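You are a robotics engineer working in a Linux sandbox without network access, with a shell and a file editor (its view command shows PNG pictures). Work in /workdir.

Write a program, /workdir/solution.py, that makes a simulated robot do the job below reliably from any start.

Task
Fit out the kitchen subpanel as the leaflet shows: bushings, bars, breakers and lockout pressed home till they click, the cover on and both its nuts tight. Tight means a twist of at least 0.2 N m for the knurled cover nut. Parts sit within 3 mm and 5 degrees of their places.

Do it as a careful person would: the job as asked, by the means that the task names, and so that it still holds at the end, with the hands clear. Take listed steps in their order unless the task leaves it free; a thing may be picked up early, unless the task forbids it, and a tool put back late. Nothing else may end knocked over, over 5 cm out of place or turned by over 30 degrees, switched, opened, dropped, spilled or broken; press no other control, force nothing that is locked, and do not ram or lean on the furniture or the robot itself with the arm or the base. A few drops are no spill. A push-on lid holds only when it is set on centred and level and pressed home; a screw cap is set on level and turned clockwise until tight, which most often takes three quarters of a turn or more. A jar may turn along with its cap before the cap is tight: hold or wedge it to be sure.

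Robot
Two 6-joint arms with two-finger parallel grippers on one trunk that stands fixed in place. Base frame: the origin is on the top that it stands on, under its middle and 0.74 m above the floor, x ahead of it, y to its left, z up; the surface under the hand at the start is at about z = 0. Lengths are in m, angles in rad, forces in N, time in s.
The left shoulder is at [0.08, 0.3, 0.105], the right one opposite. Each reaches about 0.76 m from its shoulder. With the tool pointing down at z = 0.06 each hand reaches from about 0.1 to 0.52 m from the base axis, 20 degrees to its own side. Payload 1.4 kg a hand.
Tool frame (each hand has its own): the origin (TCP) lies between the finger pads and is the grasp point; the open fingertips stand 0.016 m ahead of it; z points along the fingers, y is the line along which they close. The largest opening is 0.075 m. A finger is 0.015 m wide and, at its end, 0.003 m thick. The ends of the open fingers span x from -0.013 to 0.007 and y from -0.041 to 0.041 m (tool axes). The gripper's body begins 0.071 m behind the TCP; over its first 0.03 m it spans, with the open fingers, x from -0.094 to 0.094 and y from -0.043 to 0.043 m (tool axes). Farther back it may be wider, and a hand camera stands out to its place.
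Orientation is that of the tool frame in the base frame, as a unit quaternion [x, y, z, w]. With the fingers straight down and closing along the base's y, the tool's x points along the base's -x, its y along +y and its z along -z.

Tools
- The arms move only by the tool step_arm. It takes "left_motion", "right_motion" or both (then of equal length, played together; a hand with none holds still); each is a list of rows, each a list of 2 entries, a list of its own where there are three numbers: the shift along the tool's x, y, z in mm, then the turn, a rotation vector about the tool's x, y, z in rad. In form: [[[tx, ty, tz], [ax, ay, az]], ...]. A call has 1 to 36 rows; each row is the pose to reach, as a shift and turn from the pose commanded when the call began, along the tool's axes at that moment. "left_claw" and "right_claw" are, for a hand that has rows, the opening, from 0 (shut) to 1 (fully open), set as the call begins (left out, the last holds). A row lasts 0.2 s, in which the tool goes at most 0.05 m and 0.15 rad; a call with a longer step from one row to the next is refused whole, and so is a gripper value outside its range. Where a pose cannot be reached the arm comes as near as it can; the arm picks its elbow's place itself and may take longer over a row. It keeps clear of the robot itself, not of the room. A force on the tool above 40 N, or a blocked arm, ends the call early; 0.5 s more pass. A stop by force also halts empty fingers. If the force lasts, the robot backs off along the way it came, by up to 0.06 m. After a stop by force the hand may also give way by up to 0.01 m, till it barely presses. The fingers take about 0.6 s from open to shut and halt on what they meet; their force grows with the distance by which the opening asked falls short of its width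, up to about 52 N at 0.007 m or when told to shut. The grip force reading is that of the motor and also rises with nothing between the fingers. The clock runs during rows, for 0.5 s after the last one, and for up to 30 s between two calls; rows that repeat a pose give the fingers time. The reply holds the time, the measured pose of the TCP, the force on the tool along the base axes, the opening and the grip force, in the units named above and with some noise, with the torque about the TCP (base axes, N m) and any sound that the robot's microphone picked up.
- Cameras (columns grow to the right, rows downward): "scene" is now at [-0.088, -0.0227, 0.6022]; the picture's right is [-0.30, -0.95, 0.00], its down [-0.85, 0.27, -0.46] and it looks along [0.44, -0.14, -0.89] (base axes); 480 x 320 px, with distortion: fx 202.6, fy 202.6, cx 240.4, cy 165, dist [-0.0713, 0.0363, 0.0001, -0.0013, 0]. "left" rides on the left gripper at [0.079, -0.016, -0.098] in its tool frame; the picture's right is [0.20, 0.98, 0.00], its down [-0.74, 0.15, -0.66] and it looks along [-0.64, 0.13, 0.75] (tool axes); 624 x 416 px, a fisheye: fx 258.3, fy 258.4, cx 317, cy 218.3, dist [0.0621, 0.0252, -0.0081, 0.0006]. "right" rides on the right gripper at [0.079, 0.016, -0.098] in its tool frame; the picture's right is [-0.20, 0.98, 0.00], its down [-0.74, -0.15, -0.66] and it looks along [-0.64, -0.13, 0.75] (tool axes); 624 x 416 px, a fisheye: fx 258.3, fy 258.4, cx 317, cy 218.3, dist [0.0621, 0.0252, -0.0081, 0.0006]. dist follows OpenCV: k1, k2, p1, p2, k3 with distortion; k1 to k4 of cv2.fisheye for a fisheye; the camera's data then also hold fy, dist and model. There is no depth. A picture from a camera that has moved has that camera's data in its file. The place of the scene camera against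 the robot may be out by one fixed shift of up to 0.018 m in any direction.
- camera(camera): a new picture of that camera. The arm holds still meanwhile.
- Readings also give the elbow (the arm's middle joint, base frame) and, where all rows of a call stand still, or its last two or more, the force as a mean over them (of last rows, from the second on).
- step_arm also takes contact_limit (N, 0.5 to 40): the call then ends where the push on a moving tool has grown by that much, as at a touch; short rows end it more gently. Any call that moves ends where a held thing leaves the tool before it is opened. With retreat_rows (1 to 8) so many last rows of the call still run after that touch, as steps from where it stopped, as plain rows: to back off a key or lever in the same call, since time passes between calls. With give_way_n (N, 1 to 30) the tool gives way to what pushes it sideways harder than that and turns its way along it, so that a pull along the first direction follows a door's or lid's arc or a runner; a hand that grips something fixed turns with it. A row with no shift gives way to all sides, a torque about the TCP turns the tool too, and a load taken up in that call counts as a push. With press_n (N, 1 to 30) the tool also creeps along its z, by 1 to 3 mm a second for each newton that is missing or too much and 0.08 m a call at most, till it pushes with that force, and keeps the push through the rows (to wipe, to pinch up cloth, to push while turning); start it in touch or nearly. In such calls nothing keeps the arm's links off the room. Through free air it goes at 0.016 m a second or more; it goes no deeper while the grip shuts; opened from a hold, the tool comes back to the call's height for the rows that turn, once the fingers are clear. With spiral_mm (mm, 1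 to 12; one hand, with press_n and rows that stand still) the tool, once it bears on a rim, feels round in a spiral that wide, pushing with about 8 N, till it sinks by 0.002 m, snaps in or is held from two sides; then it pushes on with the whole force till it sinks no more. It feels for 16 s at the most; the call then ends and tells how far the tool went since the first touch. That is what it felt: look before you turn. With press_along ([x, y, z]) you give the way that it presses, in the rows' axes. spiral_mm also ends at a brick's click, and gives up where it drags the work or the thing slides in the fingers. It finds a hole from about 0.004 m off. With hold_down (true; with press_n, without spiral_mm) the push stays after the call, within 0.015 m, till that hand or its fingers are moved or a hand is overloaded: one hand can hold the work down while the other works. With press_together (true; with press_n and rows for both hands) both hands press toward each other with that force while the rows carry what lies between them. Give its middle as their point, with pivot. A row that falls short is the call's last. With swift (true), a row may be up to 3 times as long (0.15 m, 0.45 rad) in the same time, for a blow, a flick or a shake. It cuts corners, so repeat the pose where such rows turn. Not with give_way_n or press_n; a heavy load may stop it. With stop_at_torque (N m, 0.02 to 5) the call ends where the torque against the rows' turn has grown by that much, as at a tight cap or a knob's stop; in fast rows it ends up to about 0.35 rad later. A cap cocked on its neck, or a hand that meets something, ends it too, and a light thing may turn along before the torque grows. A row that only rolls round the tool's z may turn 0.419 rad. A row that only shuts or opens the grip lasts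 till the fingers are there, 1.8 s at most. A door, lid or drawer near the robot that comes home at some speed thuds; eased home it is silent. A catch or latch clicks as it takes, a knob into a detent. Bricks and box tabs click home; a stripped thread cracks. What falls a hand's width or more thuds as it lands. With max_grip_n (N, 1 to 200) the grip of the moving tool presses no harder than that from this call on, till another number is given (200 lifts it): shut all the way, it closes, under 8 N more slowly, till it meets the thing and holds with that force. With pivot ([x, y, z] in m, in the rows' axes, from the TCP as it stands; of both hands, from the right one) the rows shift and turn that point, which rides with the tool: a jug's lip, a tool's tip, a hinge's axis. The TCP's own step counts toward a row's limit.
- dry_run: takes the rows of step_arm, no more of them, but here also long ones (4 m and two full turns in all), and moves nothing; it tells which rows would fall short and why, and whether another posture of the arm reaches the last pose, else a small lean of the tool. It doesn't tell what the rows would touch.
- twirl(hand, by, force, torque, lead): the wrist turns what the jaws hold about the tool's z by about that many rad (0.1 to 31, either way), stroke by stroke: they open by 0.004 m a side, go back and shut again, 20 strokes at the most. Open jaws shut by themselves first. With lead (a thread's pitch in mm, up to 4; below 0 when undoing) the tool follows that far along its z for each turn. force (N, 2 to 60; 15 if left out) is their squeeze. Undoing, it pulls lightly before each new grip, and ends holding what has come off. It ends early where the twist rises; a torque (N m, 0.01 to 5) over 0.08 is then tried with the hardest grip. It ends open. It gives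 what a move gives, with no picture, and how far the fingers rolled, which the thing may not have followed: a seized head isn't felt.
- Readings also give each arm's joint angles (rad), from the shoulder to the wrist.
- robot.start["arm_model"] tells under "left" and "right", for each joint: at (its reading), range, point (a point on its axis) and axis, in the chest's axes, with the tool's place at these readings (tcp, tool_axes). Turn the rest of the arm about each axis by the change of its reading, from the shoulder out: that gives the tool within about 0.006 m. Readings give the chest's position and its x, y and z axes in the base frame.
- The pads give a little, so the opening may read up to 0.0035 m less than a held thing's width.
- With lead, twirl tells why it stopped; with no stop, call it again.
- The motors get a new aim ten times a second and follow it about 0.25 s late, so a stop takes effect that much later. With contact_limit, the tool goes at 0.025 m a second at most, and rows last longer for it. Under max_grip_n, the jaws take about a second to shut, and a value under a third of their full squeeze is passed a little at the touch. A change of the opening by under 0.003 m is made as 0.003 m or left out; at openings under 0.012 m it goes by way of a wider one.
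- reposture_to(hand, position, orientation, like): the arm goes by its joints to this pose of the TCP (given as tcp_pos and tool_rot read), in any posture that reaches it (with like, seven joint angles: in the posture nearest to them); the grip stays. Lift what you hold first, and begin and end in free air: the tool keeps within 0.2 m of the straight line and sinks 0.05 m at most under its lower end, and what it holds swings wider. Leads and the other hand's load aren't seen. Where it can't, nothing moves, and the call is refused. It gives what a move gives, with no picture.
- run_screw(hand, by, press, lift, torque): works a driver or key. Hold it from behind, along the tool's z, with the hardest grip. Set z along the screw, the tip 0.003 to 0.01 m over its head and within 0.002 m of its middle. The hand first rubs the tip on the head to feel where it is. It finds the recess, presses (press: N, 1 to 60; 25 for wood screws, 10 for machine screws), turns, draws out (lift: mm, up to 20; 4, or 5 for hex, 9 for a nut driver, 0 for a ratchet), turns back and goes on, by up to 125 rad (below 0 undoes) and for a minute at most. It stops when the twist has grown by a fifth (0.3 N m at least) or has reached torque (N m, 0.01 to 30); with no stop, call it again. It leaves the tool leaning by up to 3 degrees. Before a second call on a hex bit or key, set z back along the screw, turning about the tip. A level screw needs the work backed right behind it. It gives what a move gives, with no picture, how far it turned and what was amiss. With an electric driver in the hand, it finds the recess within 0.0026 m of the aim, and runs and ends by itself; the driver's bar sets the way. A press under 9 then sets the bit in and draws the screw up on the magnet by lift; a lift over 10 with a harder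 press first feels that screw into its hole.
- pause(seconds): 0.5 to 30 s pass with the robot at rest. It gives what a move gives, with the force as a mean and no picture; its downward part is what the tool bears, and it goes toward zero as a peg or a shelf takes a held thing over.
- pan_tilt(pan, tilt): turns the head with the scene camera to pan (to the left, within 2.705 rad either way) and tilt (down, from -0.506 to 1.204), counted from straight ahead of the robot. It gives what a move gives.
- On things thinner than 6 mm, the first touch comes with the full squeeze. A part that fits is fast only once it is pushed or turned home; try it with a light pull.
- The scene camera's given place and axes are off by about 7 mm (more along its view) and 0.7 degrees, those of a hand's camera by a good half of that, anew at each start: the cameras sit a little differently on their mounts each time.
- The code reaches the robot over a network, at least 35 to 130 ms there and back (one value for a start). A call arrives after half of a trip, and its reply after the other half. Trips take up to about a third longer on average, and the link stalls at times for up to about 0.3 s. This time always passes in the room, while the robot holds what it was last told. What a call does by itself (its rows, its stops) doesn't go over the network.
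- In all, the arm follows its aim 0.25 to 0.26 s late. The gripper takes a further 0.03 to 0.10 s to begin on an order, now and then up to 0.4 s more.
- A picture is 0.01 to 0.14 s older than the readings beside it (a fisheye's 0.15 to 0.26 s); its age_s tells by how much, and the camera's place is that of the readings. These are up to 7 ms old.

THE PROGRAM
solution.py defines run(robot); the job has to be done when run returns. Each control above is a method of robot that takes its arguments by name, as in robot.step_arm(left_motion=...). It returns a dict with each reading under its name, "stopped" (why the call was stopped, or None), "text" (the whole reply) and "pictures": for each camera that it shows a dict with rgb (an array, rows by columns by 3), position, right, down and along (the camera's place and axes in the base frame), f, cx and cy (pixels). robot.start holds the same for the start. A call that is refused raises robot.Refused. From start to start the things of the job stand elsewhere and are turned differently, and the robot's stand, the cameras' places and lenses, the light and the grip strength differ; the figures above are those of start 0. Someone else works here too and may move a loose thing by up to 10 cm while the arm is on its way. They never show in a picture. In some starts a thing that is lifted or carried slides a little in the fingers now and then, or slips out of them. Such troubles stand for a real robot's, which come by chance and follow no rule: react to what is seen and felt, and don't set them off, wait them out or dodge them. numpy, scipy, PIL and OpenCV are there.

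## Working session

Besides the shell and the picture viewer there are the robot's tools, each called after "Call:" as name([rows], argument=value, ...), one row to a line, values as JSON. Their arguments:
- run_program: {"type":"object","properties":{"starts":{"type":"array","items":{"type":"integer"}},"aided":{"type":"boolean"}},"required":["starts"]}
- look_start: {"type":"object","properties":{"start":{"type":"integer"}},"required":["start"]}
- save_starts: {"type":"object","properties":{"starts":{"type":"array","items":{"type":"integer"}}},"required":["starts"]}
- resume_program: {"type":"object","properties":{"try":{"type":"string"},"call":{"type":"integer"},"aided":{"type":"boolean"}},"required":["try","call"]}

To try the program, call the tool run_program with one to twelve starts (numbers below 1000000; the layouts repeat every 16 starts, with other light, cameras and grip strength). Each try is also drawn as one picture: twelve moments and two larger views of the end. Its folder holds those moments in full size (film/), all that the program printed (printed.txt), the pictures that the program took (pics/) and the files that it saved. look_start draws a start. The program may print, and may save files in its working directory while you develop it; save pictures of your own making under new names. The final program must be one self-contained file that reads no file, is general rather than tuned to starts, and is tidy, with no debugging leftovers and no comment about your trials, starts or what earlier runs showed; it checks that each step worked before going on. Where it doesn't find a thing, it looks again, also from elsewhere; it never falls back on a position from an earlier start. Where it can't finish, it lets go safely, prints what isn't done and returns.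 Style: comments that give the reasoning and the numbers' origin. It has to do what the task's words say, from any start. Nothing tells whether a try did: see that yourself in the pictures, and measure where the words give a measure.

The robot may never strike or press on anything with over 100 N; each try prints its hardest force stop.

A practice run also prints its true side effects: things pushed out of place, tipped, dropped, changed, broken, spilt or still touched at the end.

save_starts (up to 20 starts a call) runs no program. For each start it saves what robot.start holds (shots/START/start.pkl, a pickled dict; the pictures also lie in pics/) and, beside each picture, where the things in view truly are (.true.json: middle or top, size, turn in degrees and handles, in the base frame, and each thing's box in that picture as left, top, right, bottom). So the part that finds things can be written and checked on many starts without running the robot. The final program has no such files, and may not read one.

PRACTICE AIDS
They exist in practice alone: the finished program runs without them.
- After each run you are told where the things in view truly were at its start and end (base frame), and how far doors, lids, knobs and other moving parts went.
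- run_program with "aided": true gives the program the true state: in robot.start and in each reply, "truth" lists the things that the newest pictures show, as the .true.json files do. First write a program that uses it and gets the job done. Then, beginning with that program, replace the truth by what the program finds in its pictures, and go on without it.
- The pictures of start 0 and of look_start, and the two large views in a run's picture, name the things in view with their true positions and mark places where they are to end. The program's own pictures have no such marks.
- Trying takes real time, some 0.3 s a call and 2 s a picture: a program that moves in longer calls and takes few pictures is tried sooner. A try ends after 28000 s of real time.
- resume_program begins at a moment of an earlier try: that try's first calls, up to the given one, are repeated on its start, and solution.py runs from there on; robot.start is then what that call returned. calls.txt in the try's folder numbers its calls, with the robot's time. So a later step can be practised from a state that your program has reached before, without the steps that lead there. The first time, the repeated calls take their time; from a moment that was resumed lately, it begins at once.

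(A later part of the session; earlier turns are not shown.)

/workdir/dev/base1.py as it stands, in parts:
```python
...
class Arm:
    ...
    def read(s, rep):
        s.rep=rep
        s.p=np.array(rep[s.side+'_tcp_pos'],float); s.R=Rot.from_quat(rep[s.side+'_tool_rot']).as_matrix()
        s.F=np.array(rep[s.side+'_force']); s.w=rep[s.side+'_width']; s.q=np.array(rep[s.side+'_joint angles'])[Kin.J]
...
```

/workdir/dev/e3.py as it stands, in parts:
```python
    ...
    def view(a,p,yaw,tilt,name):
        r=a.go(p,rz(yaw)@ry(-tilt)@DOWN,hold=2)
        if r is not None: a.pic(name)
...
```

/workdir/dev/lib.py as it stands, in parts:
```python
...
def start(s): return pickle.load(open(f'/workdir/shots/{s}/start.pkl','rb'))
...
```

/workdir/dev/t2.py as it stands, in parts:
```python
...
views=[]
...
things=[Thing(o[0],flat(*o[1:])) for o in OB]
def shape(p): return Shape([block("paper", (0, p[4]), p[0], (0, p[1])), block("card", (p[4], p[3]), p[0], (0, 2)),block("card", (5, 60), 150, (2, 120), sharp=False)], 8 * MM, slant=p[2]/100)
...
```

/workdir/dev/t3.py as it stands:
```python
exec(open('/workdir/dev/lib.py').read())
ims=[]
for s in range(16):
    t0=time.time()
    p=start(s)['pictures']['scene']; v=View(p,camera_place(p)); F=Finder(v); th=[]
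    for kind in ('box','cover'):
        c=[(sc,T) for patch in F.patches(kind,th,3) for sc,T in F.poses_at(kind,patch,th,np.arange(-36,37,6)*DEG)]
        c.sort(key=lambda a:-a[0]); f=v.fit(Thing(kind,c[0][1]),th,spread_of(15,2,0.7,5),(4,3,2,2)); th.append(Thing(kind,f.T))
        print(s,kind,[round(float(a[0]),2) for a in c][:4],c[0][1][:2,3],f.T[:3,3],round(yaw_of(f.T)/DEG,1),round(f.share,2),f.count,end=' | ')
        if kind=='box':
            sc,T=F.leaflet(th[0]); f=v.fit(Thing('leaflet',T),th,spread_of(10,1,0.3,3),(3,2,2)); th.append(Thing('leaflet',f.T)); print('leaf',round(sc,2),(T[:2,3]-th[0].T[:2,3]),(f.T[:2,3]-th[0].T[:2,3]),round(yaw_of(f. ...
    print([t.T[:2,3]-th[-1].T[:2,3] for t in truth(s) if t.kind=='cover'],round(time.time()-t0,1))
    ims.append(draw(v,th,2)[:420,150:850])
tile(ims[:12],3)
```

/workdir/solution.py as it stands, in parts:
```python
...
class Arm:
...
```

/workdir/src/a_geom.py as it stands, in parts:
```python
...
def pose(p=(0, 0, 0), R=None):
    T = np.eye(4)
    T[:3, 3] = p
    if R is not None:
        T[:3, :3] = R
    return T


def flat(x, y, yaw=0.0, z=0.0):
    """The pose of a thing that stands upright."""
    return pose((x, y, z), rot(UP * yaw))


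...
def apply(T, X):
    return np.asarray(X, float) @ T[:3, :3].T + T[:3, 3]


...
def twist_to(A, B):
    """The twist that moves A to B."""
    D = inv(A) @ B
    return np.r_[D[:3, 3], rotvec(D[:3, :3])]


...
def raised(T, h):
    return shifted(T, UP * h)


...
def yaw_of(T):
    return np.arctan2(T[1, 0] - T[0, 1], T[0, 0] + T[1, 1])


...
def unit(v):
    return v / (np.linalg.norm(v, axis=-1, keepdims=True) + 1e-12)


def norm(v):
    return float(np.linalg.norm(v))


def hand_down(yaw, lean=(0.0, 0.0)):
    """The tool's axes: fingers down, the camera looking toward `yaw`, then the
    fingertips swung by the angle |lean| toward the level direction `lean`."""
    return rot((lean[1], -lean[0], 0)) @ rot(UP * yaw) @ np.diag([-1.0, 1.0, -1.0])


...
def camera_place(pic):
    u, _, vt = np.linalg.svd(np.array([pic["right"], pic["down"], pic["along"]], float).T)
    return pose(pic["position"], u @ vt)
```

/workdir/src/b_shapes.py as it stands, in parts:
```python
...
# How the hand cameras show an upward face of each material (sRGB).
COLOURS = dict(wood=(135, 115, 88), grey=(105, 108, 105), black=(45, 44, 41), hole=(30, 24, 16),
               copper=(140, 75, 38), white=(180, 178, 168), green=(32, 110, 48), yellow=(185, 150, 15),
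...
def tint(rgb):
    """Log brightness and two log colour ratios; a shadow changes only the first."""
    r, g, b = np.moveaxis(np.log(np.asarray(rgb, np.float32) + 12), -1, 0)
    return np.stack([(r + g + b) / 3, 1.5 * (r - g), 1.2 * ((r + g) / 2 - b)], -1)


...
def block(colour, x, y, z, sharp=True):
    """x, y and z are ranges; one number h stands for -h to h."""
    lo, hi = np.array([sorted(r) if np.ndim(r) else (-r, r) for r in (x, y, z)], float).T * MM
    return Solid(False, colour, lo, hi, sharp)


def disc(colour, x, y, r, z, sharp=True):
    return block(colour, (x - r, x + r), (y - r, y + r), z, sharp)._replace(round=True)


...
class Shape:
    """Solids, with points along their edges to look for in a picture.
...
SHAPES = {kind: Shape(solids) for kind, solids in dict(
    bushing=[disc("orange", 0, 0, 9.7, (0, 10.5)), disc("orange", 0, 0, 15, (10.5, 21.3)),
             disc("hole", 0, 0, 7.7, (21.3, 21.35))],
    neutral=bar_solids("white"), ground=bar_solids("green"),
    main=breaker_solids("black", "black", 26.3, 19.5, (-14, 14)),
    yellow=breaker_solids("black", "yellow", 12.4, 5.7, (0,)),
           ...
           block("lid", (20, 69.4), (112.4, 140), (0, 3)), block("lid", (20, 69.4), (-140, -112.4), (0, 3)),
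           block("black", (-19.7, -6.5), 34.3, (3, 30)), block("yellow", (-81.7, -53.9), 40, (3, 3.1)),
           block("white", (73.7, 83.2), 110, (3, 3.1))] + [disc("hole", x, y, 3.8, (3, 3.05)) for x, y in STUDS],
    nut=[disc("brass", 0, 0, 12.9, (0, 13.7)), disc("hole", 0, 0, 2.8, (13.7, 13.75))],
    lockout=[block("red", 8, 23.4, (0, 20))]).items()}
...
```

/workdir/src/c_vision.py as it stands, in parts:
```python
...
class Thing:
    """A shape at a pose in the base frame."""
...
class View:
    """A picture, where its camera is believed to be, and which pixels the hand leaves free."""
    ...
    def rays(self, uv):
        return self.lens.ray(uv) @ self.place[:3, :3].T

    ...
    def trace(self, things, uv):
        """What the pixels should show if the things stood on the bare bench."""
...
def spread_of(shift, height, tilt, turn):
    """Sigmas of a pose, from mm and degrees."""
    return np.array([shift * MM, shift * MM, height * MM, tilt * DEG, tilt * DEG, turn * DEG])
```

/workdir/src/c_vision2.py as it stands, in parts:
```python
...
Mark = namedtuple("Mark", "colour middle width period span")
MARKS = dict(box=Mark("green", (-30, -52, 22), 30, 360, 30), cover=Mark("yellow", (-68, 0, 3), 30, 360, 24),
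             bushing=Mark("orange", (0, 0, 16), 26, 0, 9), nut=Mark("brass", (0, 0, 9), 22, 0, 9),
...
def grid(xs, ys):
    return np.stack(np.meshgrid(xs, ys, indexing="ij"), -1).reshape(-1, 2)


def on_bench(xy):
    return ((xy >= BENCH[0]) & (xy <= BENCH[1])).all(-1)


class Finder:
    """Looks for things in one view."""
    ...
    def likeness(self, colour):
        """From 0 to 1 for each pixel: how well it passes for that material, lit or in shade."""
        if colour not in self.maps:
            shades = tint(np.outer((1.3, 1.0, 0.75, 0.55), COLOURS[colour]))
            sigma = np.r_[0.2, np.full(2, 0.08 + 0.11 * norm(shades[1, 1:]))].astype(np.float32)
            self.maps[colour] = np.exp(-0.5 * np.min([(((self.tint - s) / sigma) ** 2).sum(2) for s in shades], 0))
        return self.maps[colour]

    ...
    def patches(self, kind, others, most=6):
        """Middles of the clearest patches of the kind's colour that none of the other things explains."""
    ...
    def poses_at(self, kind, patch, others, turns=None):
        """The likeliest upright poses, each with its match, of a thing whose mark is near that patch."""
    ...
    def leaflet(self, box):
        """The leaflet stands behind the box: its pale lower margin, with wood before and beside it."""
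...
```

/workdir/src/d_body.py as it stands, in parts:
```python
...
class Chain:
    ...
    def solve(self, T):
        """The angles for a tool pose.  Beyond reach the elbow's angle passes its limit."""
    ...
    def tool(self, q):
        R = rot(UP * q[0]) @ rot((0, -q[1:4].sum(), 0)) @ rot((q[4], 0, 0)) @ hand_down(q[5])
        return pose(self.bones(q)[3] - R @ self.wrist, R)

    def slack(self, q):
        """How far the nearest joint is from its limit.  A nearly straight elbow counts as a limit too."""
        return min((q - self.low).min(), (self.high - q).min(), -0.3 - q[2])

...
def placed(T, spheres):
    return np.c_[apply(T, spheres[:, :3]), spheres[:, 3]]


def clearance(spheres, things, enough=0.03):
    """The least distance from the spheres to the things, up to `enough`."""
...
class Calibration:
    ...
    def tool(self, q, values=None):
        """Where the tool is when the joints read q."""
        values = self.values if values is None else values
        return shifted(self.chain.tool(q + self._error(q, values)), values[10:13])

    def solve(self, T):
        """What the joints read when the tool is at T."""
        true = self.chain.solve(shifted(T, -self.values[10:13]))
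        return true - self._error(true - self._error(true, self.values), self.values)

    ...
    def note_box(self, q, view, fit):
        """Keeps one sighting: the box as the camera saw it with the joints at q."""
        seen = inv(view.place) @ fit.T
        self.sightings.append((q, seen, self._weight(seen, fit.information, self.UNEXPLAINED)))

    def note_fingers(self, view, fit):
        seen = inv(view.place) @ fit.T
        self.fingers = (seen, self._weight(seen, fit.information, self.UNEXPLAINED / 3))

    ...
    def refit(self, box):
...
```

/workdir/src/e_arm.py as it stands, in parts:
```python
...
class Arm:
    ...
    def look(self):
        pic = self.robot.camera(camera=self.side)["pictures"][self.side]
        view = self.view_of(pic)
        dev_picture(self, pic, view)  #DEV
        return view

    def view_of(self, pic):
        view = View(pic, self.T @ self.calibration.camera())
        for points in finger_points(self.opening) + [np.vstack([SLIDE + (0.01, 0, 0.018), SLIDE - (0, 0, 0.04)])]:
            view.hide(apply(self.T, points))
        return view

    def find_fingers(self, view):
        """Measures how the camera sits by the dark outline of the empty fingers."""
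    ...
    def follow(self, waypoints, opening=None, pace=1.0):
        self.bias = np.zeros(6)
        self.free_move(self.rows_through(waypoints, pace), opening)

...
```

View /workdir/tmp/a.png

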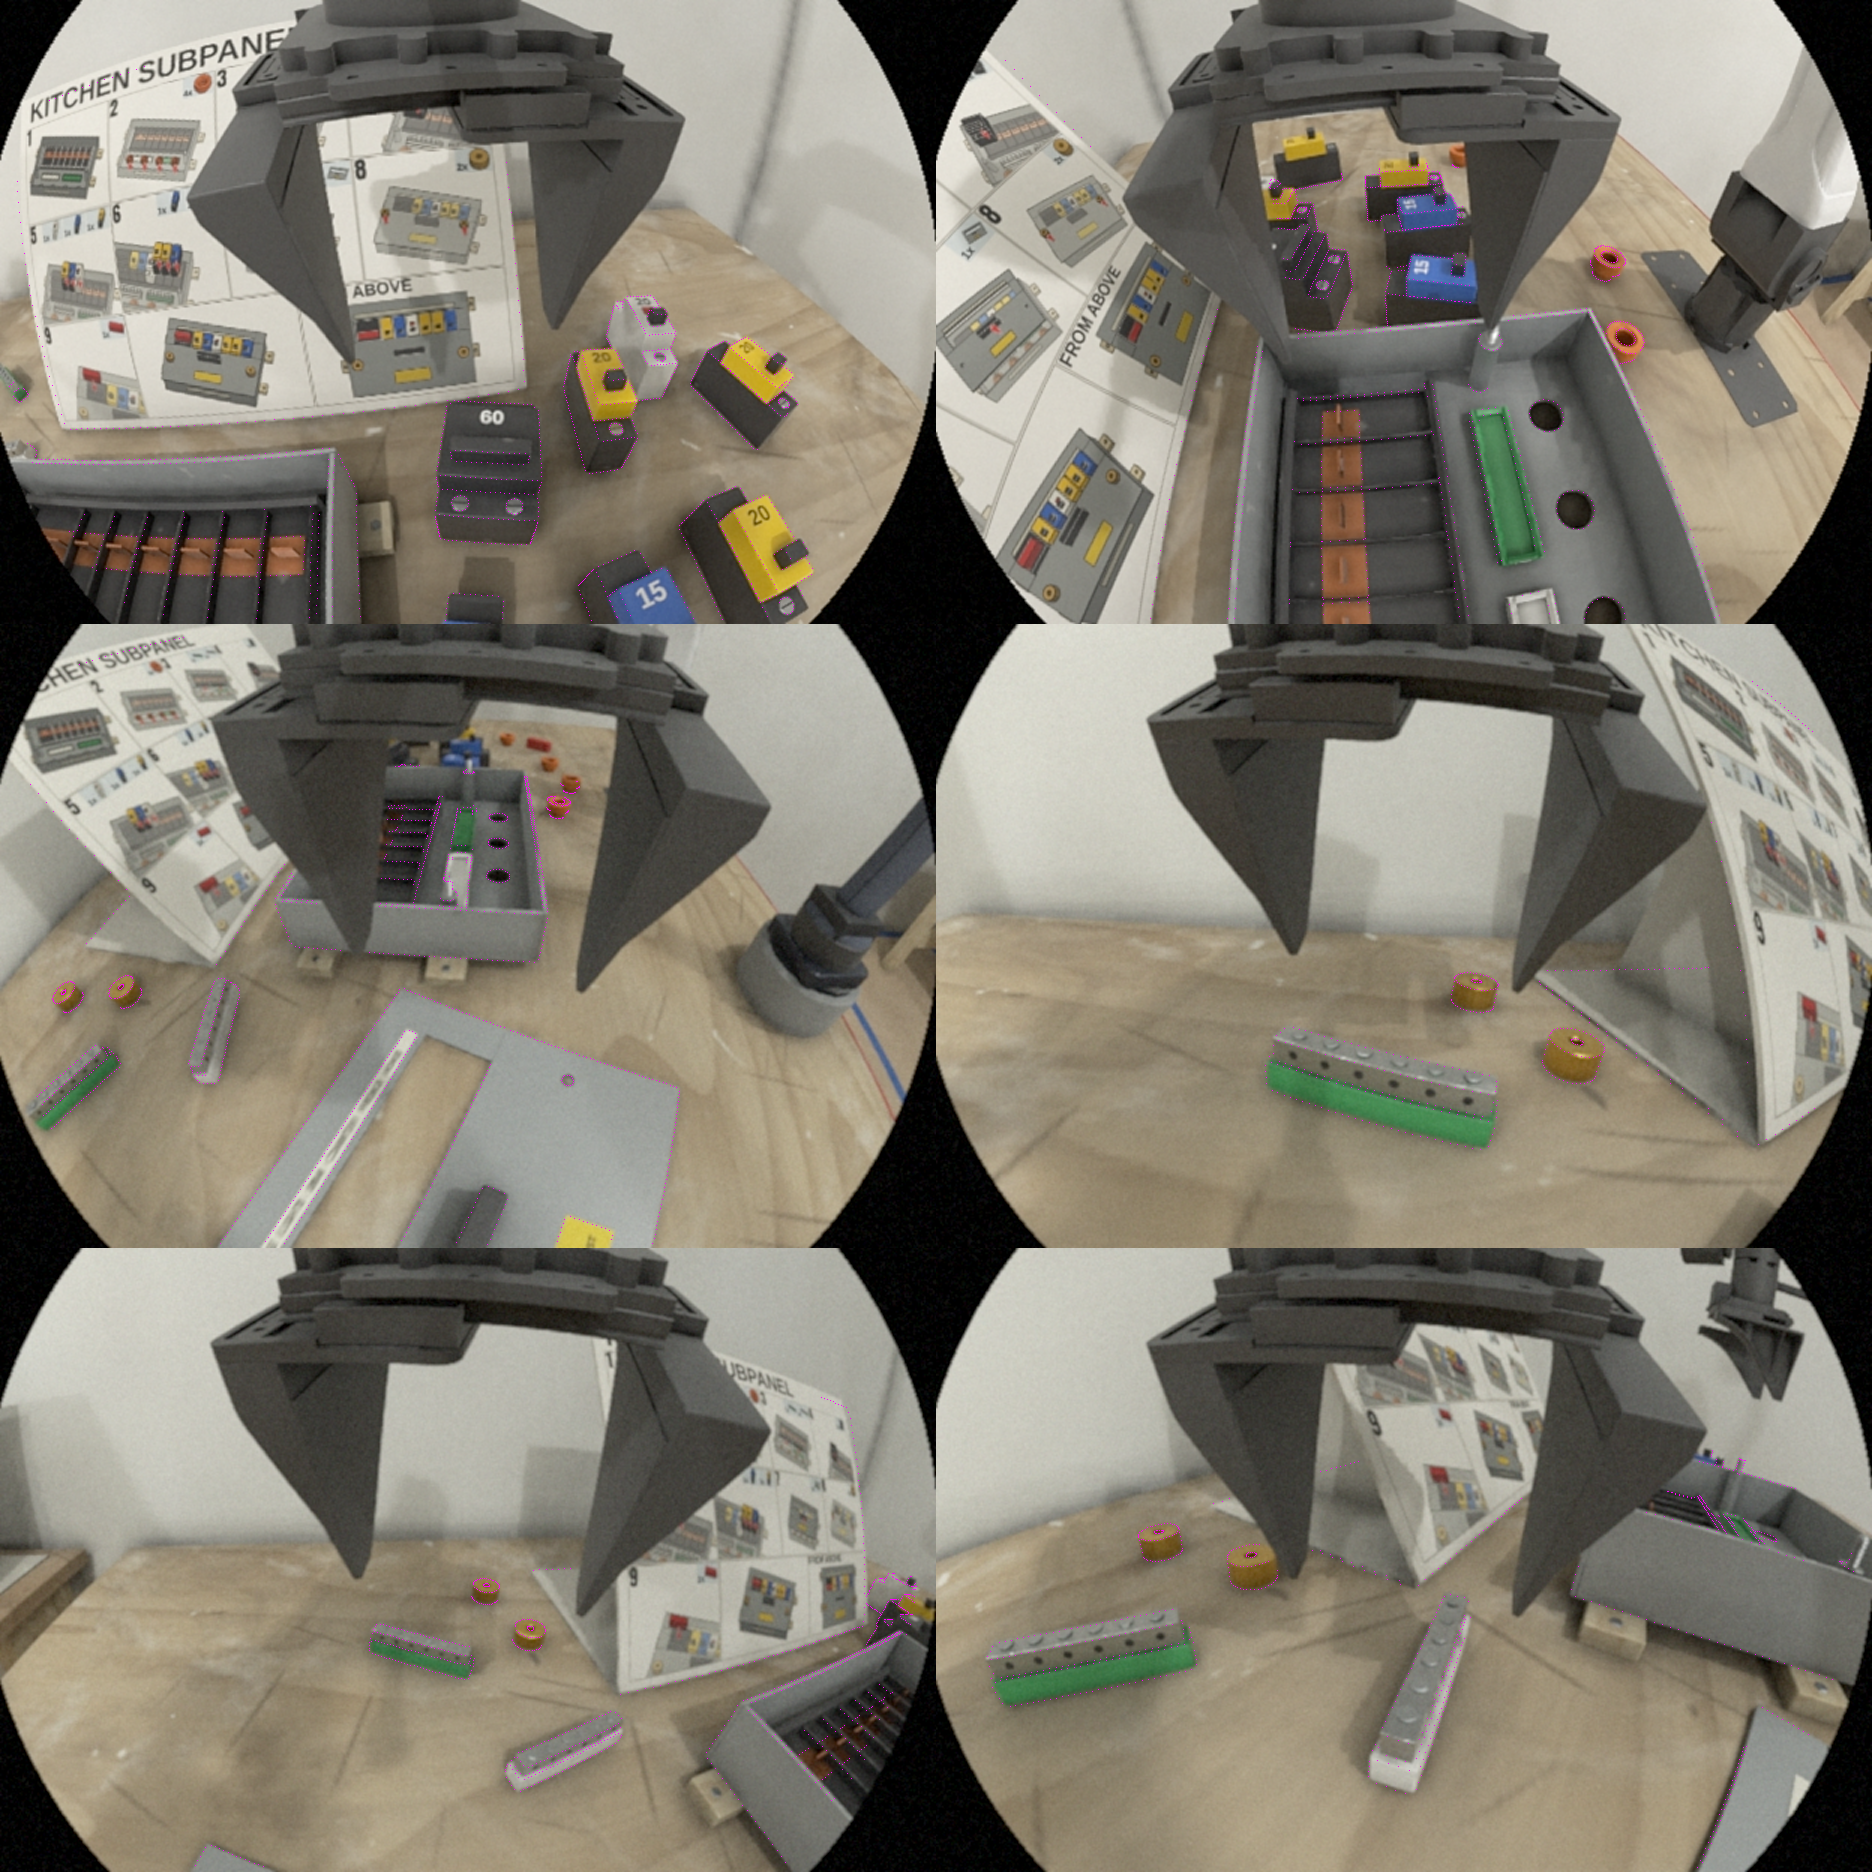

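```bash
cd /workdir; cat > dev/t4.py <<'E'
exec(open('/workdir/dev/t2.py').read().split("def shape")[0])
things.append(Thing('leaflet',flat(0.5023,-0.203,-0.92*DEG)))
acc={}
for v in views[::2]:
    F=Finder(v); uv=grid(np.arange(0,624,2.),np.arange(0,416,2.)); h=v.trace(things,uv)
    lab=(h.thing*100+h.solid).reshape(312,208).astype(np.float32); pure=(cv2.erode(lab,np.ones((3,3)))==cv2.dilate(lab,np.ones((3,3)))).ravel()
    u,w=uv.astype(int).T; ok=pure&(v.free[w,u]>0)
    r=v.rays(uv); e=v.place[:3,3]; hit=e+r*(-e[2]/r[:,2])[:,None]
    acc.setdefault(('-','wood'),[]).append(F.tint[w,u][ok&(h.thing<0)&on_bench(hit[:,:2])&(r[:,2]<0)])
    for i,t in enumerate(things):
        for k,s in enumerate(t.shape.solids): acc.setdefault((t.kind,s.colour),[]).append(F.tint[w,u][ok&(h.thing==i)&(h.solid==k)])
for k,a in acc.items():
    a=np.vstack(a)
    if len(a)>20: print(k,len(a),tint(COLOURS[k[1]]).round(2),*np.percentile(a,[10,50,90],axis=0).T.round(2))
for s in range(0,16,3):
    p=start(s)['pictures']['scene']; v=View(p,camera_place(p)); F=Finder(v); t=F.tint.reshape(-1,3); print(s,t[np.argsort(t[:,1])[:100]].mean(0),F.likeness('green').max())
E
python dev/t4.py
```

```text
('-', 'wood') 365493 [4.81 0.22 0.37] [4.49 4.82 4.97] [0.19 0.21 0.24] [0.33 0.37 0.41]
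('cover', 'lid') 28165 [ 4.95 -0.06 -0.02] [4.8  4.9  5.04] [0.   0.02 0.03] [0.06 0.07 0.08]
('cover', 'black') 1270 [4.01 0.03 0.08] [4.01 4.13 4.31] [0.01 0.04 0.07] [0.06 0.08 0.1 ]
('cover', 'yellow') 1391 [4.56 0.29 2.27] [4.67 4.86 4.91] [0.21 0.22 0.23] [1.17 1.43 1.52]
('cover', 'white') 859 [5.23 0.02 0.07] [4.9  5.09 5.28] [0.06 0.07 0.08] [0.15 0.17 0.19]
('bushing', 'orange') 2295 [4.52 1.06 1.49] [4.1  4.47 4.7 ] [0.91 0.98 1.04] [1.01 1.17 1.32]
('bushing', 'hole') 550 [3.55 0.23 0.39] [2.95 3.36 3.91] [0.41 1.02 1.19] [0.41 0.98 1.36]
('neutral', 'white') 1022 [5.23 0.02 0.07] [4.84 4.99 5.07] [0.08 0.09 0.11] [0.14 0.16 0.18]
('neutral', 'steel') 1813 [4.98 0.   0.04] [4.44 4.68 4.85] [0.04 0.08 0.15] [0.11 0.15 0.26]
('ground', 'green') 951 [ 4.23 -1.53  0.24] [3.98 4.29 4.42] [-1.13 -1.06 -0.86] [0.27 0.3  0.34]
('ground', 'steel') 1245 [4.98 0.   0.04] [4.36 4.64 4.85] [0.03 0.07 0.12] [0.12 0.2  0.31]
('main', 'black') 10783 [4.01 0.03 0.08] [3.49 3.82 4.08] [0.04 0.08 0.17] [0.05 0.11 0.27]
('main', 'steel') 62 [4.98 0.   0.04] [4.23 4.56 4.68] [0.03 0.04 0.05] [0.07 0.08 0.09]
('yellow', 'black') 9184 [4.01 0.03 0.08] [3.57 3.8  4.03] [0.08 0.13 0.17] [0.13 0.19 0.26]
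('yellow', 'yellow') 6745 [4.56 0.29 2.27] [4.32 4.53 4.76] [0.32 0.37 0.4 ] [1.39 1.66 2.03]
('yellow', 'steel') 55 [4.98 0.   0.04] [4.39 4.61 4.86] [0.06 0.1  0.19] [0.12 0.2  0.38]
('blue', 'black') 10002 [4.01 0.03 0.08] [3.54 3.7  3.97] [0.04 0.13 0.17] [0.05 0.2  0.28]
('blue', 'blue') 6635 [ 4.44 -0.83 -1.11] [4.12 4.36 4.68] [-0.62 -0.5  -0.27] [-0.89 -0.79 -0.56]
('blue', 'steel') 74 [4.98 0.   0.04] [4.3  4.6  4.95] [-0.07  0.03  0.04] [-0.24  0.03  0.08]
('white', 'white') 2740 [5.23 0.02 0.07] [4.67 4.95 5.18] [0.06 0.08 0.1 ] [0.11 0.15 0.18]
('white', 'black') 181 [4.01 0.03 0.08] [3.71 3.95 4.01] [0.03 0.07 0.1 ] [0.08 0.1  0.15]
('nut', 'brass') 653 [4.53 0.49 1.42] [3.92 4.22 4.64] [0.38 0.51 0.57] [0.88 1.23 1.41]
('box', 'grey') 73369 [ 4.77 -0.04  0.02] [3.95 4.34 4.63] [0.01 0.03 0.06] [0.06 0.09 0.12]
('box', 'wood') 1643 [4.81 0.22 0.37] [3.83 4.46 4.81] [0.15 0.19 0.23] [0.32 0.37 0.42]
('box', 'hole') 1721 [3.55 0.23 0.39] [3.05 3.37 3.66] [0.14 0.18 0.22] [0.27 0.31 0.35]
('box', 'white') 1917 [5.23 0.02 0.07] [4.79 4.95 5.06] [0.06 0.07 0.08] [0.12 0.14 0.15]
('box', 'green') 2671 [ 4.23 -1.53  0.24] [4.03 4.2  4.32] [-1.02 -0.9  -0.81] [0.24 0.26 0.28]
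('box', 'black') 22958 [4.01 0.03 0.08] [3.5  3.84 4.  ] [0.03 0.06 0.08] [0.07 0.09 0.12]
('box', 'copper') 6486 [4.47 0.84 1.  ] [3.94 4.18 4.39] [0.72 0.78 0.82] [0.75 0.85 0.91]
('lockout', 'red') 886 [4.33 1.74 0.86] [4.24 4.43 4.48] [1.3  1.55 1.63] [0.74 0.77 0.89]
('leaflet', 'paper') 123424 [5.39 0.02 0.1 ] [4.42 5.   5.32] [0.04 0.08 0.11] [0.12 0.15 0.21]
('leaflet', 'card') 4241 [4.92 0.02 0.12] [4.38 4.63 4.9 ] [0.07 0.09 0.13] [0.17 0.19 0.24]
0 [ 4.065 -0.85   0.224] 0.22906426
3 [ 4.317 -0.859  0.231] 0.19186413
6 [ 4.309 -1.002  0.241] 0.3116534
9 [ 4.29  -0.955  0.27 ] 0.21572612
12 [ 4.274 -1.029  0.257] 0.30761942
15 [ 4.319 -0.804  0.244] 0.14359069
```

```bash
cd /workdir; python - <<'E'
import numpy as np,re
T=dict(grey=(4.52,0.03,0.09),lid=(4.9,0.02,0.07),black=(3.97,0.07,0.11),white=(5.1,0.08,0.14),steel=(4.75,0.06,0.14),hole=(3.4,0.18,0.31),copper=(4.25,0.78,0.85),green=(4.28,-0.97,0.27),yellow=(4.67,0.33,1.6),blue=(4.5,-0.52,-0.8),orange=(4.55,0.98,1.17),bore=(3.6,0.95,0.95),red=(4.43,1.52,0.77),brass=(4.42,0.5,1.23),paper=(5.25,0.08,0.14),card=(4.7,0.09,0.19))
items=['wood=(135, 115, 88)']
for k,(l,a,b2) in T.items():
    m=l+b2/3.6; items.append(f"{k}={tuple(int(round(np.exp(x)-12)) for x in (m+a/3,m-a/3,m-b2/1.2))}")
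txt='COLOURS = dict('+',\n               '.join(', '.join(items[i:i+4]) for i in range(0,len(items),4))+')\n'
s=open('src/b_shapes.py').read()
s=re.sub(r'COLOURS = dict\(.*?\)\)\n',txt,s,count=1,flags=re.S)
s=s.replace('disc("hole", 0, 0, 7.7','disc("bore", 0, 0, 7.7').replace('disc("hole", 0, 0, 2.8','disc("bore", 0, 0, 2.8')
open('src/b_shapes.py','w').write(s); print(txt)
s=open('src/c_vision2.py').read()
s=s.replace("0.08 + 0.11 * norm(shades[1, 1:])","0.05 + 0.13 * norm(shades[1, 1:])")
open('src/c_vision2.py','w').write(s)
E
python dev/t3.py
```

```text
COLOURS = dict(wood=(135, 115, 88), grey=(83, 81, 75), lid=(126, 124, 117), black=(44, 41, 38),
               white=(163, 154, 140), steel=(111, 106, 95), hole=(23, 19, 13), copper=(103, 56, 32),
               green=(44, 96, 50), yellow=(174, 137, 32), blue=(49, 74, 128), orange=(170, 82, 37),
               bore=(53, 23, 10), red=(161, 51, 43), brass=(126, 87, 30), paper=(191, 181, 164),
               card=(107, 100, 87))

0 box [0.43, 0.41] [ 0.33  -0.144] [ 0.332 -0.141 -0.001] 0.3 0.73 547 | leaf 1.04 [ 0.17  -0.055] [ 0.167 -0.059] -0.9 0.56 | Traceback (most recent call last):
  File "/workdir/dev/t3.py", line 7, in <module>
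    c=[(sc,T) for patch in F.patches(kind,th,3) for sc,T in F.poses_at(kind,patch,th,np.arange(-36,37,6)*DEG)]
                                                            ~~~~~~~~~~^^^^^^^^^^^^^^^^^^^^^^^^^^^^^^^^^^^^^^^
  File "/workdir/src/c_vision2.py", line 116, in poses_at
    scores = self.match(Thing(kind, T), others, shifts, mark.colour)
  File "/workdir/src/c_vision2.py", line 95, in match
    skin, ring = self.pattern(thing, others)
                 ~~~~~~~~~~~~^^^^^^^^^^^^^^^
  File "/workdir/src/c_vision2.py", line 90, in pattern
    colours = np.array([s.colour for s in thing.shape.solids])[hits.solid]
              ~~~~~~~~~~~~~~~~~~~~~~~~~~~~~~~~~~~~~~~~~~~~~~~~^^^^^^^^^^^^
IndexError: index 24 is out of bounds for axis 0 with size 9
```

```bash
cd /workdir; sed -i 's/for s in thing.shape.solids\])\[hits.solid\]/for s in thing.shape.solids])[hits.solid * skin]/' src/c_vision2.py; python dev/t3.py
```

```text
0 box [0.43, 0.41] [ 0.33  -0.144] [ 0.332 -0.141 -0.001] 0.3 0.73 547 | leaf 1.04 [ 0.17  -0.055] [ 0.167 -0.059] -0.9 0.56 | 0 cover [-0.21, -0.34, -0.34, -0.35] [ 0.402 -0.552] [ 0.397 -0.556 -0.   ] -37.6 0.21 561 | [array([-0.113,  0.734])] 1.7
1 box [0.47, 0.38] [ 0.338 -0.204] [ 0.336 -0.201  0.   ] -0.3 0.74 556 | leaf 1.35 [ 0.18  -0.081] [ 0.18  -0.085] -2.2 0.95 | 1 cover [0.48, -0.2, -0.27, -0.28] [0.316 0.163] [ 0.318  0.166 -0.002] -9.6 0.9 690 | [array([-0.009,  0.002])] 1.6
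2 box [0.44, 0.4] [ 0.338 -0.202] [ 0.337 -0.2    0.   ] -0.1 0.8 504 | leaf 1.55 [ 0.215 -0.05 ] [ 0.217 -0.048] 2.2 0.92 | 2 cover [-0.12, -0.2, -0.23, -0.49] [ 0.407 -0.65 ] [ 0.416 -0.644  0.   ] -37.1 0.3 533 | [array([-0.101,  0.802])] 1.6
3 box [0.44, 0.4] [ 0.318 -0.18 ] [ 0.315 -0.177 -0.001] 0.9 0.77 506 | leaf 1.36 [ 0.226 -0.064] [ 0.221 -0.074] 6.6 0.62 | 3 cover [0.39, -0.12, -0.25, -0.42] [0.262 0.168] [ 0.264  0.17  -0.002] 11.5 0.75 680 | [array([ 0.015, -0.01 ])] 1.6
4 box [0.46, 0.36] [ 0.334 -0.212] [ 0.333 -0.211 -0.001] 0.3 0.76 557 | leaf 1.48 [ 0.206 -0.127] [ 0.207 -0.132] -4.4 0.92 | 4 cover [0.5, -0.14, -0.24, -0.3] [0.323 0.151] [ 0.325  0.153 -0.003] 10.8 0.9 681 | [array([-0.003,  0.014])] 1.5
5 box [0.35, 0.34] [ 0.322 -0.214] [ 0.319 -0.212  0.   ] 1.1 0.71 522 | leaf 1.45 [ 0.211 -0.046] [ 0.211 -0.042] -5.1 0.99 | 5 cover [-0.3, -0.32, -0.33, -0.36] [ 0.404 -0.564] [ 0.41  -0.559 -0.   ] 5.2 0.21 535 | [array([-0.13,  0.73])] 1.5
6 box [0.45] [ 0.298 -0.286] [ 0.296 -0.285 -0.001] -0.3 0.68 600 | leaf 1.22 [ 0.19  -0.075] [ 0.187 -0.069] -2.7 0.53 | 6 cover [-0.16, -0.16, -0.24, -0.26] [ 0.347 -0.714] [ 0.339 -0.713 -0.   ] -35.4 0.2 627 | [array([-0.125,  0.667])] 1.4
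7 box [0.41] [ 0.314 -0.188] [ 0.313 -0.185 -0.   ] 0.8 0.76 523 | leaf 1.37 [ 0.221 -0.095] [ 0.221 -0.093] -2.5 0.92 | 7 cover [-0.28, -0.31, -0.33, -0.33] [ 0.532 -0.402] [ 0.53 -0.41 -0.  ] 33.2 0.28 344 | [array([-0.243,  0.571])] 1.4
8 box [0.44, 0.36] [ 0.334 -0.208] [ 0.334 -0.208 -0.   ] 0.3 0.79 548 | leaf 1.46 [ 0.24  -0.037] [ 0.243 -0.035] -0.3 0.83 | 8 cover [0.43, -0.3, -0.31, -0.32] [0.274 0.153] [ 0.279  0.155 -0.004] -9.7 0.84 691 | [array([-0.005,  0.015])] 1.6
9 box [0.42, 0.42] [ 0.314 -0.2  ] [ 0.315 -0.199 -0.   ] -0.3 0.8 507 | leaf 1.5 [ 0.219 -0.099] [ 0.218 -0.102] -7.6 0.96 | 9 cover [-0.12, -0.17, -0.22, -0.27] [ 0.364 -0.694] [ 0.36  -0.687 -0.   ] -39.4 0.21 536 | [array([-0.078,  0.855])] 1.5
10 box [0.42] [ 0.274 -0.156] [ 0.275 -0.155 -0.   ] 0.4 0.7 590 | leaf 1.44 [ 0.22  -0.012] [ 0.222 -0.012] -4.9 0.93 | 10 cover [-0.28, -0.34, -0.39, -0.41] [ 0.327 -0.555] [ 0.327 -0.555  0.   ] -41.0 0.24 590 | [array([-0.062,  0.76 ])] 1.4
11 box [0.47, 0.46] [ 0.326 -0.164] [ 0.327 -0.162 -0.001] 0.1 0.76 590 | leaf 1.38 [ 0.185 -0.134] [ 0.186 -0.137] -1.0 0.6 | 11 cover [-0.07, -0.14, -0.2, -0.27] [ 0.401 -0.67 ] [ 0.401 -0.663  0.   ] -39.0 0.21 556 | [array([-0.131,  0.865])] 1.6
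12 box [0.49, 0.41, 0.4] [ 0.328 -0.214] [ 0.324 -0.214  0.001] -0.6 0.75 571 | leaf 1.42 [ 0.194 -0.082] [ 0.195 -0.084] 2.9 0.9 | 12 cover [-0.23, -0.26, -0.3, -0.31] [ 0.397 -0.64 ] [ 0.387 -0.639 -0.   ] -35.1 0.27 631 | [array([-0.114,  0.795])] 1.7
13 box [0.48, 0.39] [ 0.334 -0.206] [ 0.334 -0.204 -0.   ] 0.4 0.76 578 | leaf 1.42 [ 0.2   -0.061] [ 0.203 -0.058] -5.8 0.86 | 13 cover [-0.19, -0.28, -0.29, -0.32] [ 0.421 -0.627] [ 0.421 -0.629  0.   ] -33.6 0.27 627 | [array([-0.153,  0.793])] 1.6
14 box [0.42, 0.36] [ 0.336 -0.18 ] [ 0.332 -0.182 -0.   ] -0.1 0.77 515 | leaf 1.41 [ 0.215 -0.044] [ 0.213 -0.045] 3.7 0.96 | 14 cover [-0.14, -0.16, -0.21, -0.28] [ 0.383 -0.601] [ 0.376 -0.601 -0.   ] -40.5 0.24 535 | [array([-0.045,  0.776])] 1.6
15 box [0.39, 0.36] [ 0.314 -0.198] [ 0.313 -0.198 -0.001] 0.3 0.75 504 | leaf 1.19 [ 0.2   -0.085] [ 0.199 -0.089] 11.6 0.77 | 15 cover [0.4, -0.37, -0.39, -0.4] [0.303 0.157] [ 0.302  0.158 -0.002] 11.9 0.84 683 | [array([0.016, 0.003])] 1.4
```

```bash
cd /workdir; python - <<'E'
s=open('src/b_shapes.py').read()
s=s.replace("card=(107, 100, 87))","card=(107, 100, 87), label=(205, 173, 40))").replace('block("yellow", (-81.7','block("label", (-81.7')
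s+='''# The robot's own feet: the head's mast, and each arm's plate and pedestal.
SHAPES["mast"] = Shape([disc("grey", -30, 0, 55, (0, 600), sharp=False)])
SHAPES["pedestal"] = Shape([block("black", 32, 102, (0, 5), sharp=False), disc("black", 0, 0, 48, (0, 150), sharp=False)])
'''
open('src/b_shapes.py','w').write(s)
s=open('src/c_vision2.py').read()
s=s.replace('cover=Mark("yellow"','cover=Mark("label"')
open('src/c_vision2.py','w').write(s)
E
cat > src/f_route.py <<'E'


# ----------------------------------------------------------------------------
# Ways through the air.
# ----------------------------------------------------------------------------

SLACK = 0.06         # planned postures keep this far from the joints' limits, for calibration to use up
CRUISE = 90 * MM     # above the studs and every loose part, wherever someone may have put it
MARGIN = 10 * MM     # kept from everything on the way


def lowest(spheres):
    return (spheres[:, 2] - spheres[:, 3]).min()


def lifted(arm, q, hand, height):
    """Joint angles with all of the hand above `height`: straight up while the wrist allows it,
    then by the shoulder, which lets the tool lean outward."""
    for _ in range(80):
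        missing = height - lowest(placed(arm.calibration.tool(q), hand))
        if missing < 0.5 * MM:
            break
        up = arm.solve(raised(arm.calibration.tool(q), min(missing, 0.01)))
        q = up if arm.chain.slack(up) > min(2 * SLACK, arm.chain.slack(q)) else q + (0, 0.02, 0, 0, 0, 0)
    return q


def tucked(arm, q):
    """The hand drawn in toward the arm's base, with the same swing and roll."""
    out = np.array([math.cos(q[0]), math.sin(q[0])])
    inward = arm.chain.solve(pose(np.r_[arm.chain.base[:2] + 0.2 * out, 0.16], hand_down(q[0])))
    return np.r_[q[0], inward[1:5], q[5]]


def room(arm, q, hand, things, enough=0.03):
    """How far the arm stays from the things and the bench."""
    spheres = arm.spheres(q, hand)
    return min(clearance(spheres, things, enough), lowest(spheres))


def route(arm, goal, things, hand=None):
    """Waypoints to the joint angles `goal`, as low and direct as is clear, or None."""
    hand, start = arm.hand(held=arm.held) if hand is None else hand, arm.q
    ends = [(arm.calibration.tool(q)[:3, 3], room(arm, q, hand, things) - 1.5 * MM) for q in (start, goal)]

    def clear(a, b):
        travel = np.abs(b - a) @ (0.5, 0.5, 0.4, 0.25, 0.2, 0.13)  # each joint's longest lever
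        for q in np.linspace(a, b, 2 + int(travel / 0.015)):
            here = arm.calibration.tool(q)[:3, 3]  # near an end that is itself tight, less room will do
            needed = min([MARGIN] + [least + 0.1 * norm(here - end) for end, least in ends])
            if arm.chain.slack(q) < 0.01 or room(arm, q, hand, things, needed + MM) < needed:
                return False
        return True

    def ways():
        if norm((ends[0][0] - ends[1][0])[:2]) < 0.03:
            yield [start, goal]
        for height in CRUISE + np.array([0, 0.025, 0.06, 0.11]):
            up, down = lifted(arm, start, hand, height), lifted(arm, goal, hand, height)
            middle = (up + down) / 2
            sags = lowest(placed(arm.calibration.tool(middle), hand)) < height - 0.008
            yield [start, up] + [lifted(arm, middle, hand, height)] * int(sags) + [down, goal]
            inward = [lifted(arm, tucked(arm, q), hand, height) for q in (up, down)]
            for via in (inward[:1], inward[1:], inward):
                yield [start, up] + via + [down, goal]

    for way in ways():
        way = [start] + [b for a, b in zip(way, way[1:]) if np.abs(b - a).max() > 1e-4]
        if all(clear(a, b) for a, b in zip(way, way[1:])):
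            return way[1:] or [goal]
    return None


def outward(arm, point):
    """The level direction from the arm's base to a point."""
    return unit((point - arm.chain.base)[:2])


def vantage(arm, point, yaw, distance, things, lean=0.0, side=0.0):
    """Joint angles from which the hand's camera, facing `yaw`, has the point in the free part
    of its picture, just before the fingertips; None if there are none."""
    camera, out, hand = arm.calibration.camera()[:3, 3], outward(arm, point), arm.hand(held=arm.held)
    sight = camera + distance * unit(np.array([0.03, 0, 0]) - camera)
    for more in np.arange(lean, 1.2, 0.1):
        R = hand_down(yaw, more * out + side * out[::-1] * (-1, 1))
        q = arm.solve(pose(point - R @ sight, R))
        if arm.chain.slack(q) > SLACK and lowest(arm.spheres(q, hand)) > CRUISE - 0.008 \
                and room(arm, q, hand, things) > 0.025:
            return q
    return None
E
cat > dev/devlog.py <<'E'
import pickle as _pk, time as _time, os as _os
np.set_printoptions(suppress=True,linewidth=190,precision=3)
TW=np.array([1000]*3+[1/DEG]*3)
_LOG=[];_MOV=[];_N=[0];_TAG=['']; _JOB=[None]
def dev_tag(t): _TAG[0]=t
def dev_picture(arm,pic,view):
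    j=_JOB[0]
    _LOG.append(dict(name=_TAG[0],pic=pic,side=arm.side,q=arm.q.copy(),w=arm.opening,cal=arm.calibration.values.copy(),place=view.place.copy(),T=arm.T,time=arm.reply.get('time'),held=arm.held and (arm.held.kind,arm.held.T.copy()),
        things=[(t.kind,t.T.copy()) for t in j.dev_things()] if j else []))
def dev_move(arm,args):
    r=arm.reply
    extra=[l for l in r['text'].split('\n') if l and not any(l.startswith(x) for x in ('left_','right_','time','chest','head'))]
    _MOV.append(dict(tag=_TAG[0],side=arm.side,aim=arm.aim.copy(),q=arm.q.copy(),T=arm.T,bias=arm.bias.copy(),args={k:(len(v) if 'motion' in k else v) for k,v in args.items()},rep={k:v for k,v in r.items() if k not in('pictures','text')},extra=extra))
    if extra or r['stopped']: dev_print('  note',arm.side,r['stopped'],extra)
def dev_print(*a):
    with open('dev.txt','a') as f: print(f"[{_MOV[-1]['rep']['time'] if _MOV else 0:.0f}s p{len(_LOG)} m{len(_MOV)}]",*a,file=f)
def dev_save(start=None):
    _pk.dump(_LOG,open('log.pkl','wb')); _pk.dump(_MOV,open('mov.pkl','wb'))
    if start is not None: _pk.dump(start,open('start.pkl','wb'))
E
cat > dev/e5.py <<'E'
def run(robot):
    arms={s:Arm(robot,s) for s in ('right','left')}
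    try:
        p=robot.start['pictures']['scene']; v=View(p,camera_place(p)); F=Finder(v)
        sc,T=max((c for patch in F.patches('box',[],3) for c in F.poses_at('box',patch,[],np.arange(-36,37,6)*DEG)),key=lambda c:c[0])
        T=v.fit(Thing('box',T),[],spread_of(15,2,0.7,5),(4,3,2,2)).T; box=Thing('box',flat(*T[:2,3],yaw_of(T)))
        leaf=Thing('leaflet',F.leaflet(box)[1]); things=[box,leaf]
        for side,views in (('right',[(-10,0,0,0.27,0,0),(-10,0,85,0.25,0,0),(0,0,30,0.26,0.5,0.25),(-30,-30,-45,0.22,0,0),(-50,0,10,0.18,0,-0.2)]),('left',[(0,30,-60,0.28,0,0),(0,30,-110,0.26,0,0),(0,40,-10,0.26,0,0.0),(0,0,-60,0.36,0.7,0.2)])):
            a=arms[side]; vv,f=a.find_fingers(a.view_of(robot.start['pictures'][side])); a.calibration.note_fingers(vv,f); a.calibration.refit(box.T); dev_print(side,'fingers',f.share)
            for k,(x,y,yaw,dist,lean,sd) in enumerate(views):
                dev_tag('cal')
                q=vantage(a,apply(box.T,(x*MM,y*MM,0.02)),yaw*DEG,dist,things,lean,sd); way=route(a,q,things) if q is not None else None
                if way is None: dev_print('no way',side,k,q); continue
                a.follow(way); v=a.look(); T=box.T
                if k==0:
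                    F=Finder(v); sc,T=max((c for patch in F.patches('box',[],3) for c in F.poses_at('box',patch,[],yaw_of(box.T)+np.arange(-9,10,3)*DEG)),key=lambda c:c[0])
                f=v.fit(box.at(T),[],spread_of(15,10,4,4),(16,12,8,5,3,2,2)); dev_print(side,k,round(f.share,2),f.count,twist_to(box.T,f.T)*TW)
                if f.share>0.5: a.calibration.note_box(a.q,v,f); a.calibration.refit(box.T)
            dev_print(a.calibration.values/a.calibration.SPREAD)
            for x,y,yaw,dist in ([(0.2,-0.36,-20,0.25),(0.36,-0.42,-20,0.27),(0.46,-0.52,-25,0.27),(0.33,-0.6,-45,0.27),(0.18,-0.55,-60,0.25)] if side=='right' else [(0.52,-0.02,-35,0.27),(0.6,0.08,-20,0.27),(0.48,0.14,-15,0.25),(0.29,0.17,-10,0.28)]):
                dev_tag('survey')
                q=vantage(a,np.array([x,y,0.02]),yaw*DEG,dist,things); way=route(a,q,things) if q is not None else None
                if way is None: dev_print('no way',side,x,y,q); continue
                a.follow(way); a.look()
    finally: dev_save(robot.start)
E
cat > dev/build.sh <<'E'
#!/bin/bash
# build.sh [extra files...] : development build
cd /workdir; cat src/*.py dev/devlog.py "$@" > solution.py; python -m py_compile solution.py
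E
chmod +x dev/build.sh; dev/build.sh dev/e5.py; python dev/t3.py | grep -o 'cover.*'
```

```text
cover [-0.23, -0.35, -0.36, -0.36] [ 0.402 -0.552] [ 0.397 -0.556 -0.   ] -37.7 0.2 561 | [array([-0.113,  0.734])] 1.6
cover [0.49, -0.22, -0.3, -0.31] [0.316 0.163] [ 0.318  0.166 -0.002] -9.6 0.9 690 | [array([-0.009,  0.002])] 1.5
cover [0.5, -0.13, -0.24, -0.5] [0.323 0.156] [ 0.323  0.156 -0.002] 8.7 0.91 697 | [array([-0.008,  0.002])] 1.5
cover [0.4, -0.14, -0.27, -0.44] [0.262 0.168] [ 0.264  0.17  -0.002] 11.5 0.76 680 | [array([ 0.015, -0.01 ])] 1.4
cover [0.52, -0.18, -0.25, -0.35] [0.323 0.151] [ 0.325  0.153 -0.003] 10.8 0.9 681 | [array([-0.003,  0.014])] 1.5
cover [-0.32, -0.33, -0.35, -0.37] [ 0.404 -0.564] [ 0.41  -0.559 -0.   ] 5.2 0.22 535 | [array([-0.13,  0.73])] 1.4
cover [0.48, -0.21, -0.28, -0.31] [ 0.189 -0.042] [ 0.188 -0.047 -0.002] -24.7 0.69 612 | [array([0.026, 0.001])] 1.4
cover [-0.29, -0.33, -0.34, -0.34] [ 0.527 -0.402] [ 0.527 -0.413  0.   ] 31.6 0.45 345 | [array([-0.24 ,  0.574])] 1.3
cover [0.45, -0.32, -0.33, -0.33] [0.28  0.153] [ 0.279  0.154 -0.004] -9.6 0.85 691 | [array([-0.005,  0.016])] 1.6
cover [0.54, -0.25, -0.33, -0.38] [0.27  0.166] [0.27  0.169 0.001] -29.7 0.95 707 | [array([ 0.012, -0.001])] 1.6
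cover [0.44, -0.29, -0.36, -0.42] [0.261 0.196] [ 0.259  0.199 -0.003] 16.9 0.93 696 | [array([0.006, 0.006])] 1.3
cover [-0.07, -0.15, -0.21, -0.28] [ 0.395 -0.67 ] [ 0.401 -0.663 -0.   ] -38.4 0.2 560 | [array([-0.131,  0.865])] 1.5
cover [0.57, -0.27, -0.28, -0.3] [0.268 0.144] [0.268 0.144 0.001] -1.9 0.88 677 | [array([0.005, 0.012])] 1.7
cover [-0.21, -0.28, -0.31, -0.33] [ 0.421 -0.617] [ 0.426 -0.62   0.   ] -37.8 0.28 632 | [array([-0.158,  0.784])] 1.5
cover [0.5, -0.17, -0.23, -0.31] [0.339 0.198] [0.335 0.193 0.001] -11.7 0.88 689 | [array([-0.004, -0.018])] 1.4
cover [0.41, -0.38, -0.41, -0.41] [0.303 0.158] [ 0.302  0.158 -0.002] 11.9 0.85 683 | [array([0.016, 0.003])] 1.5
```

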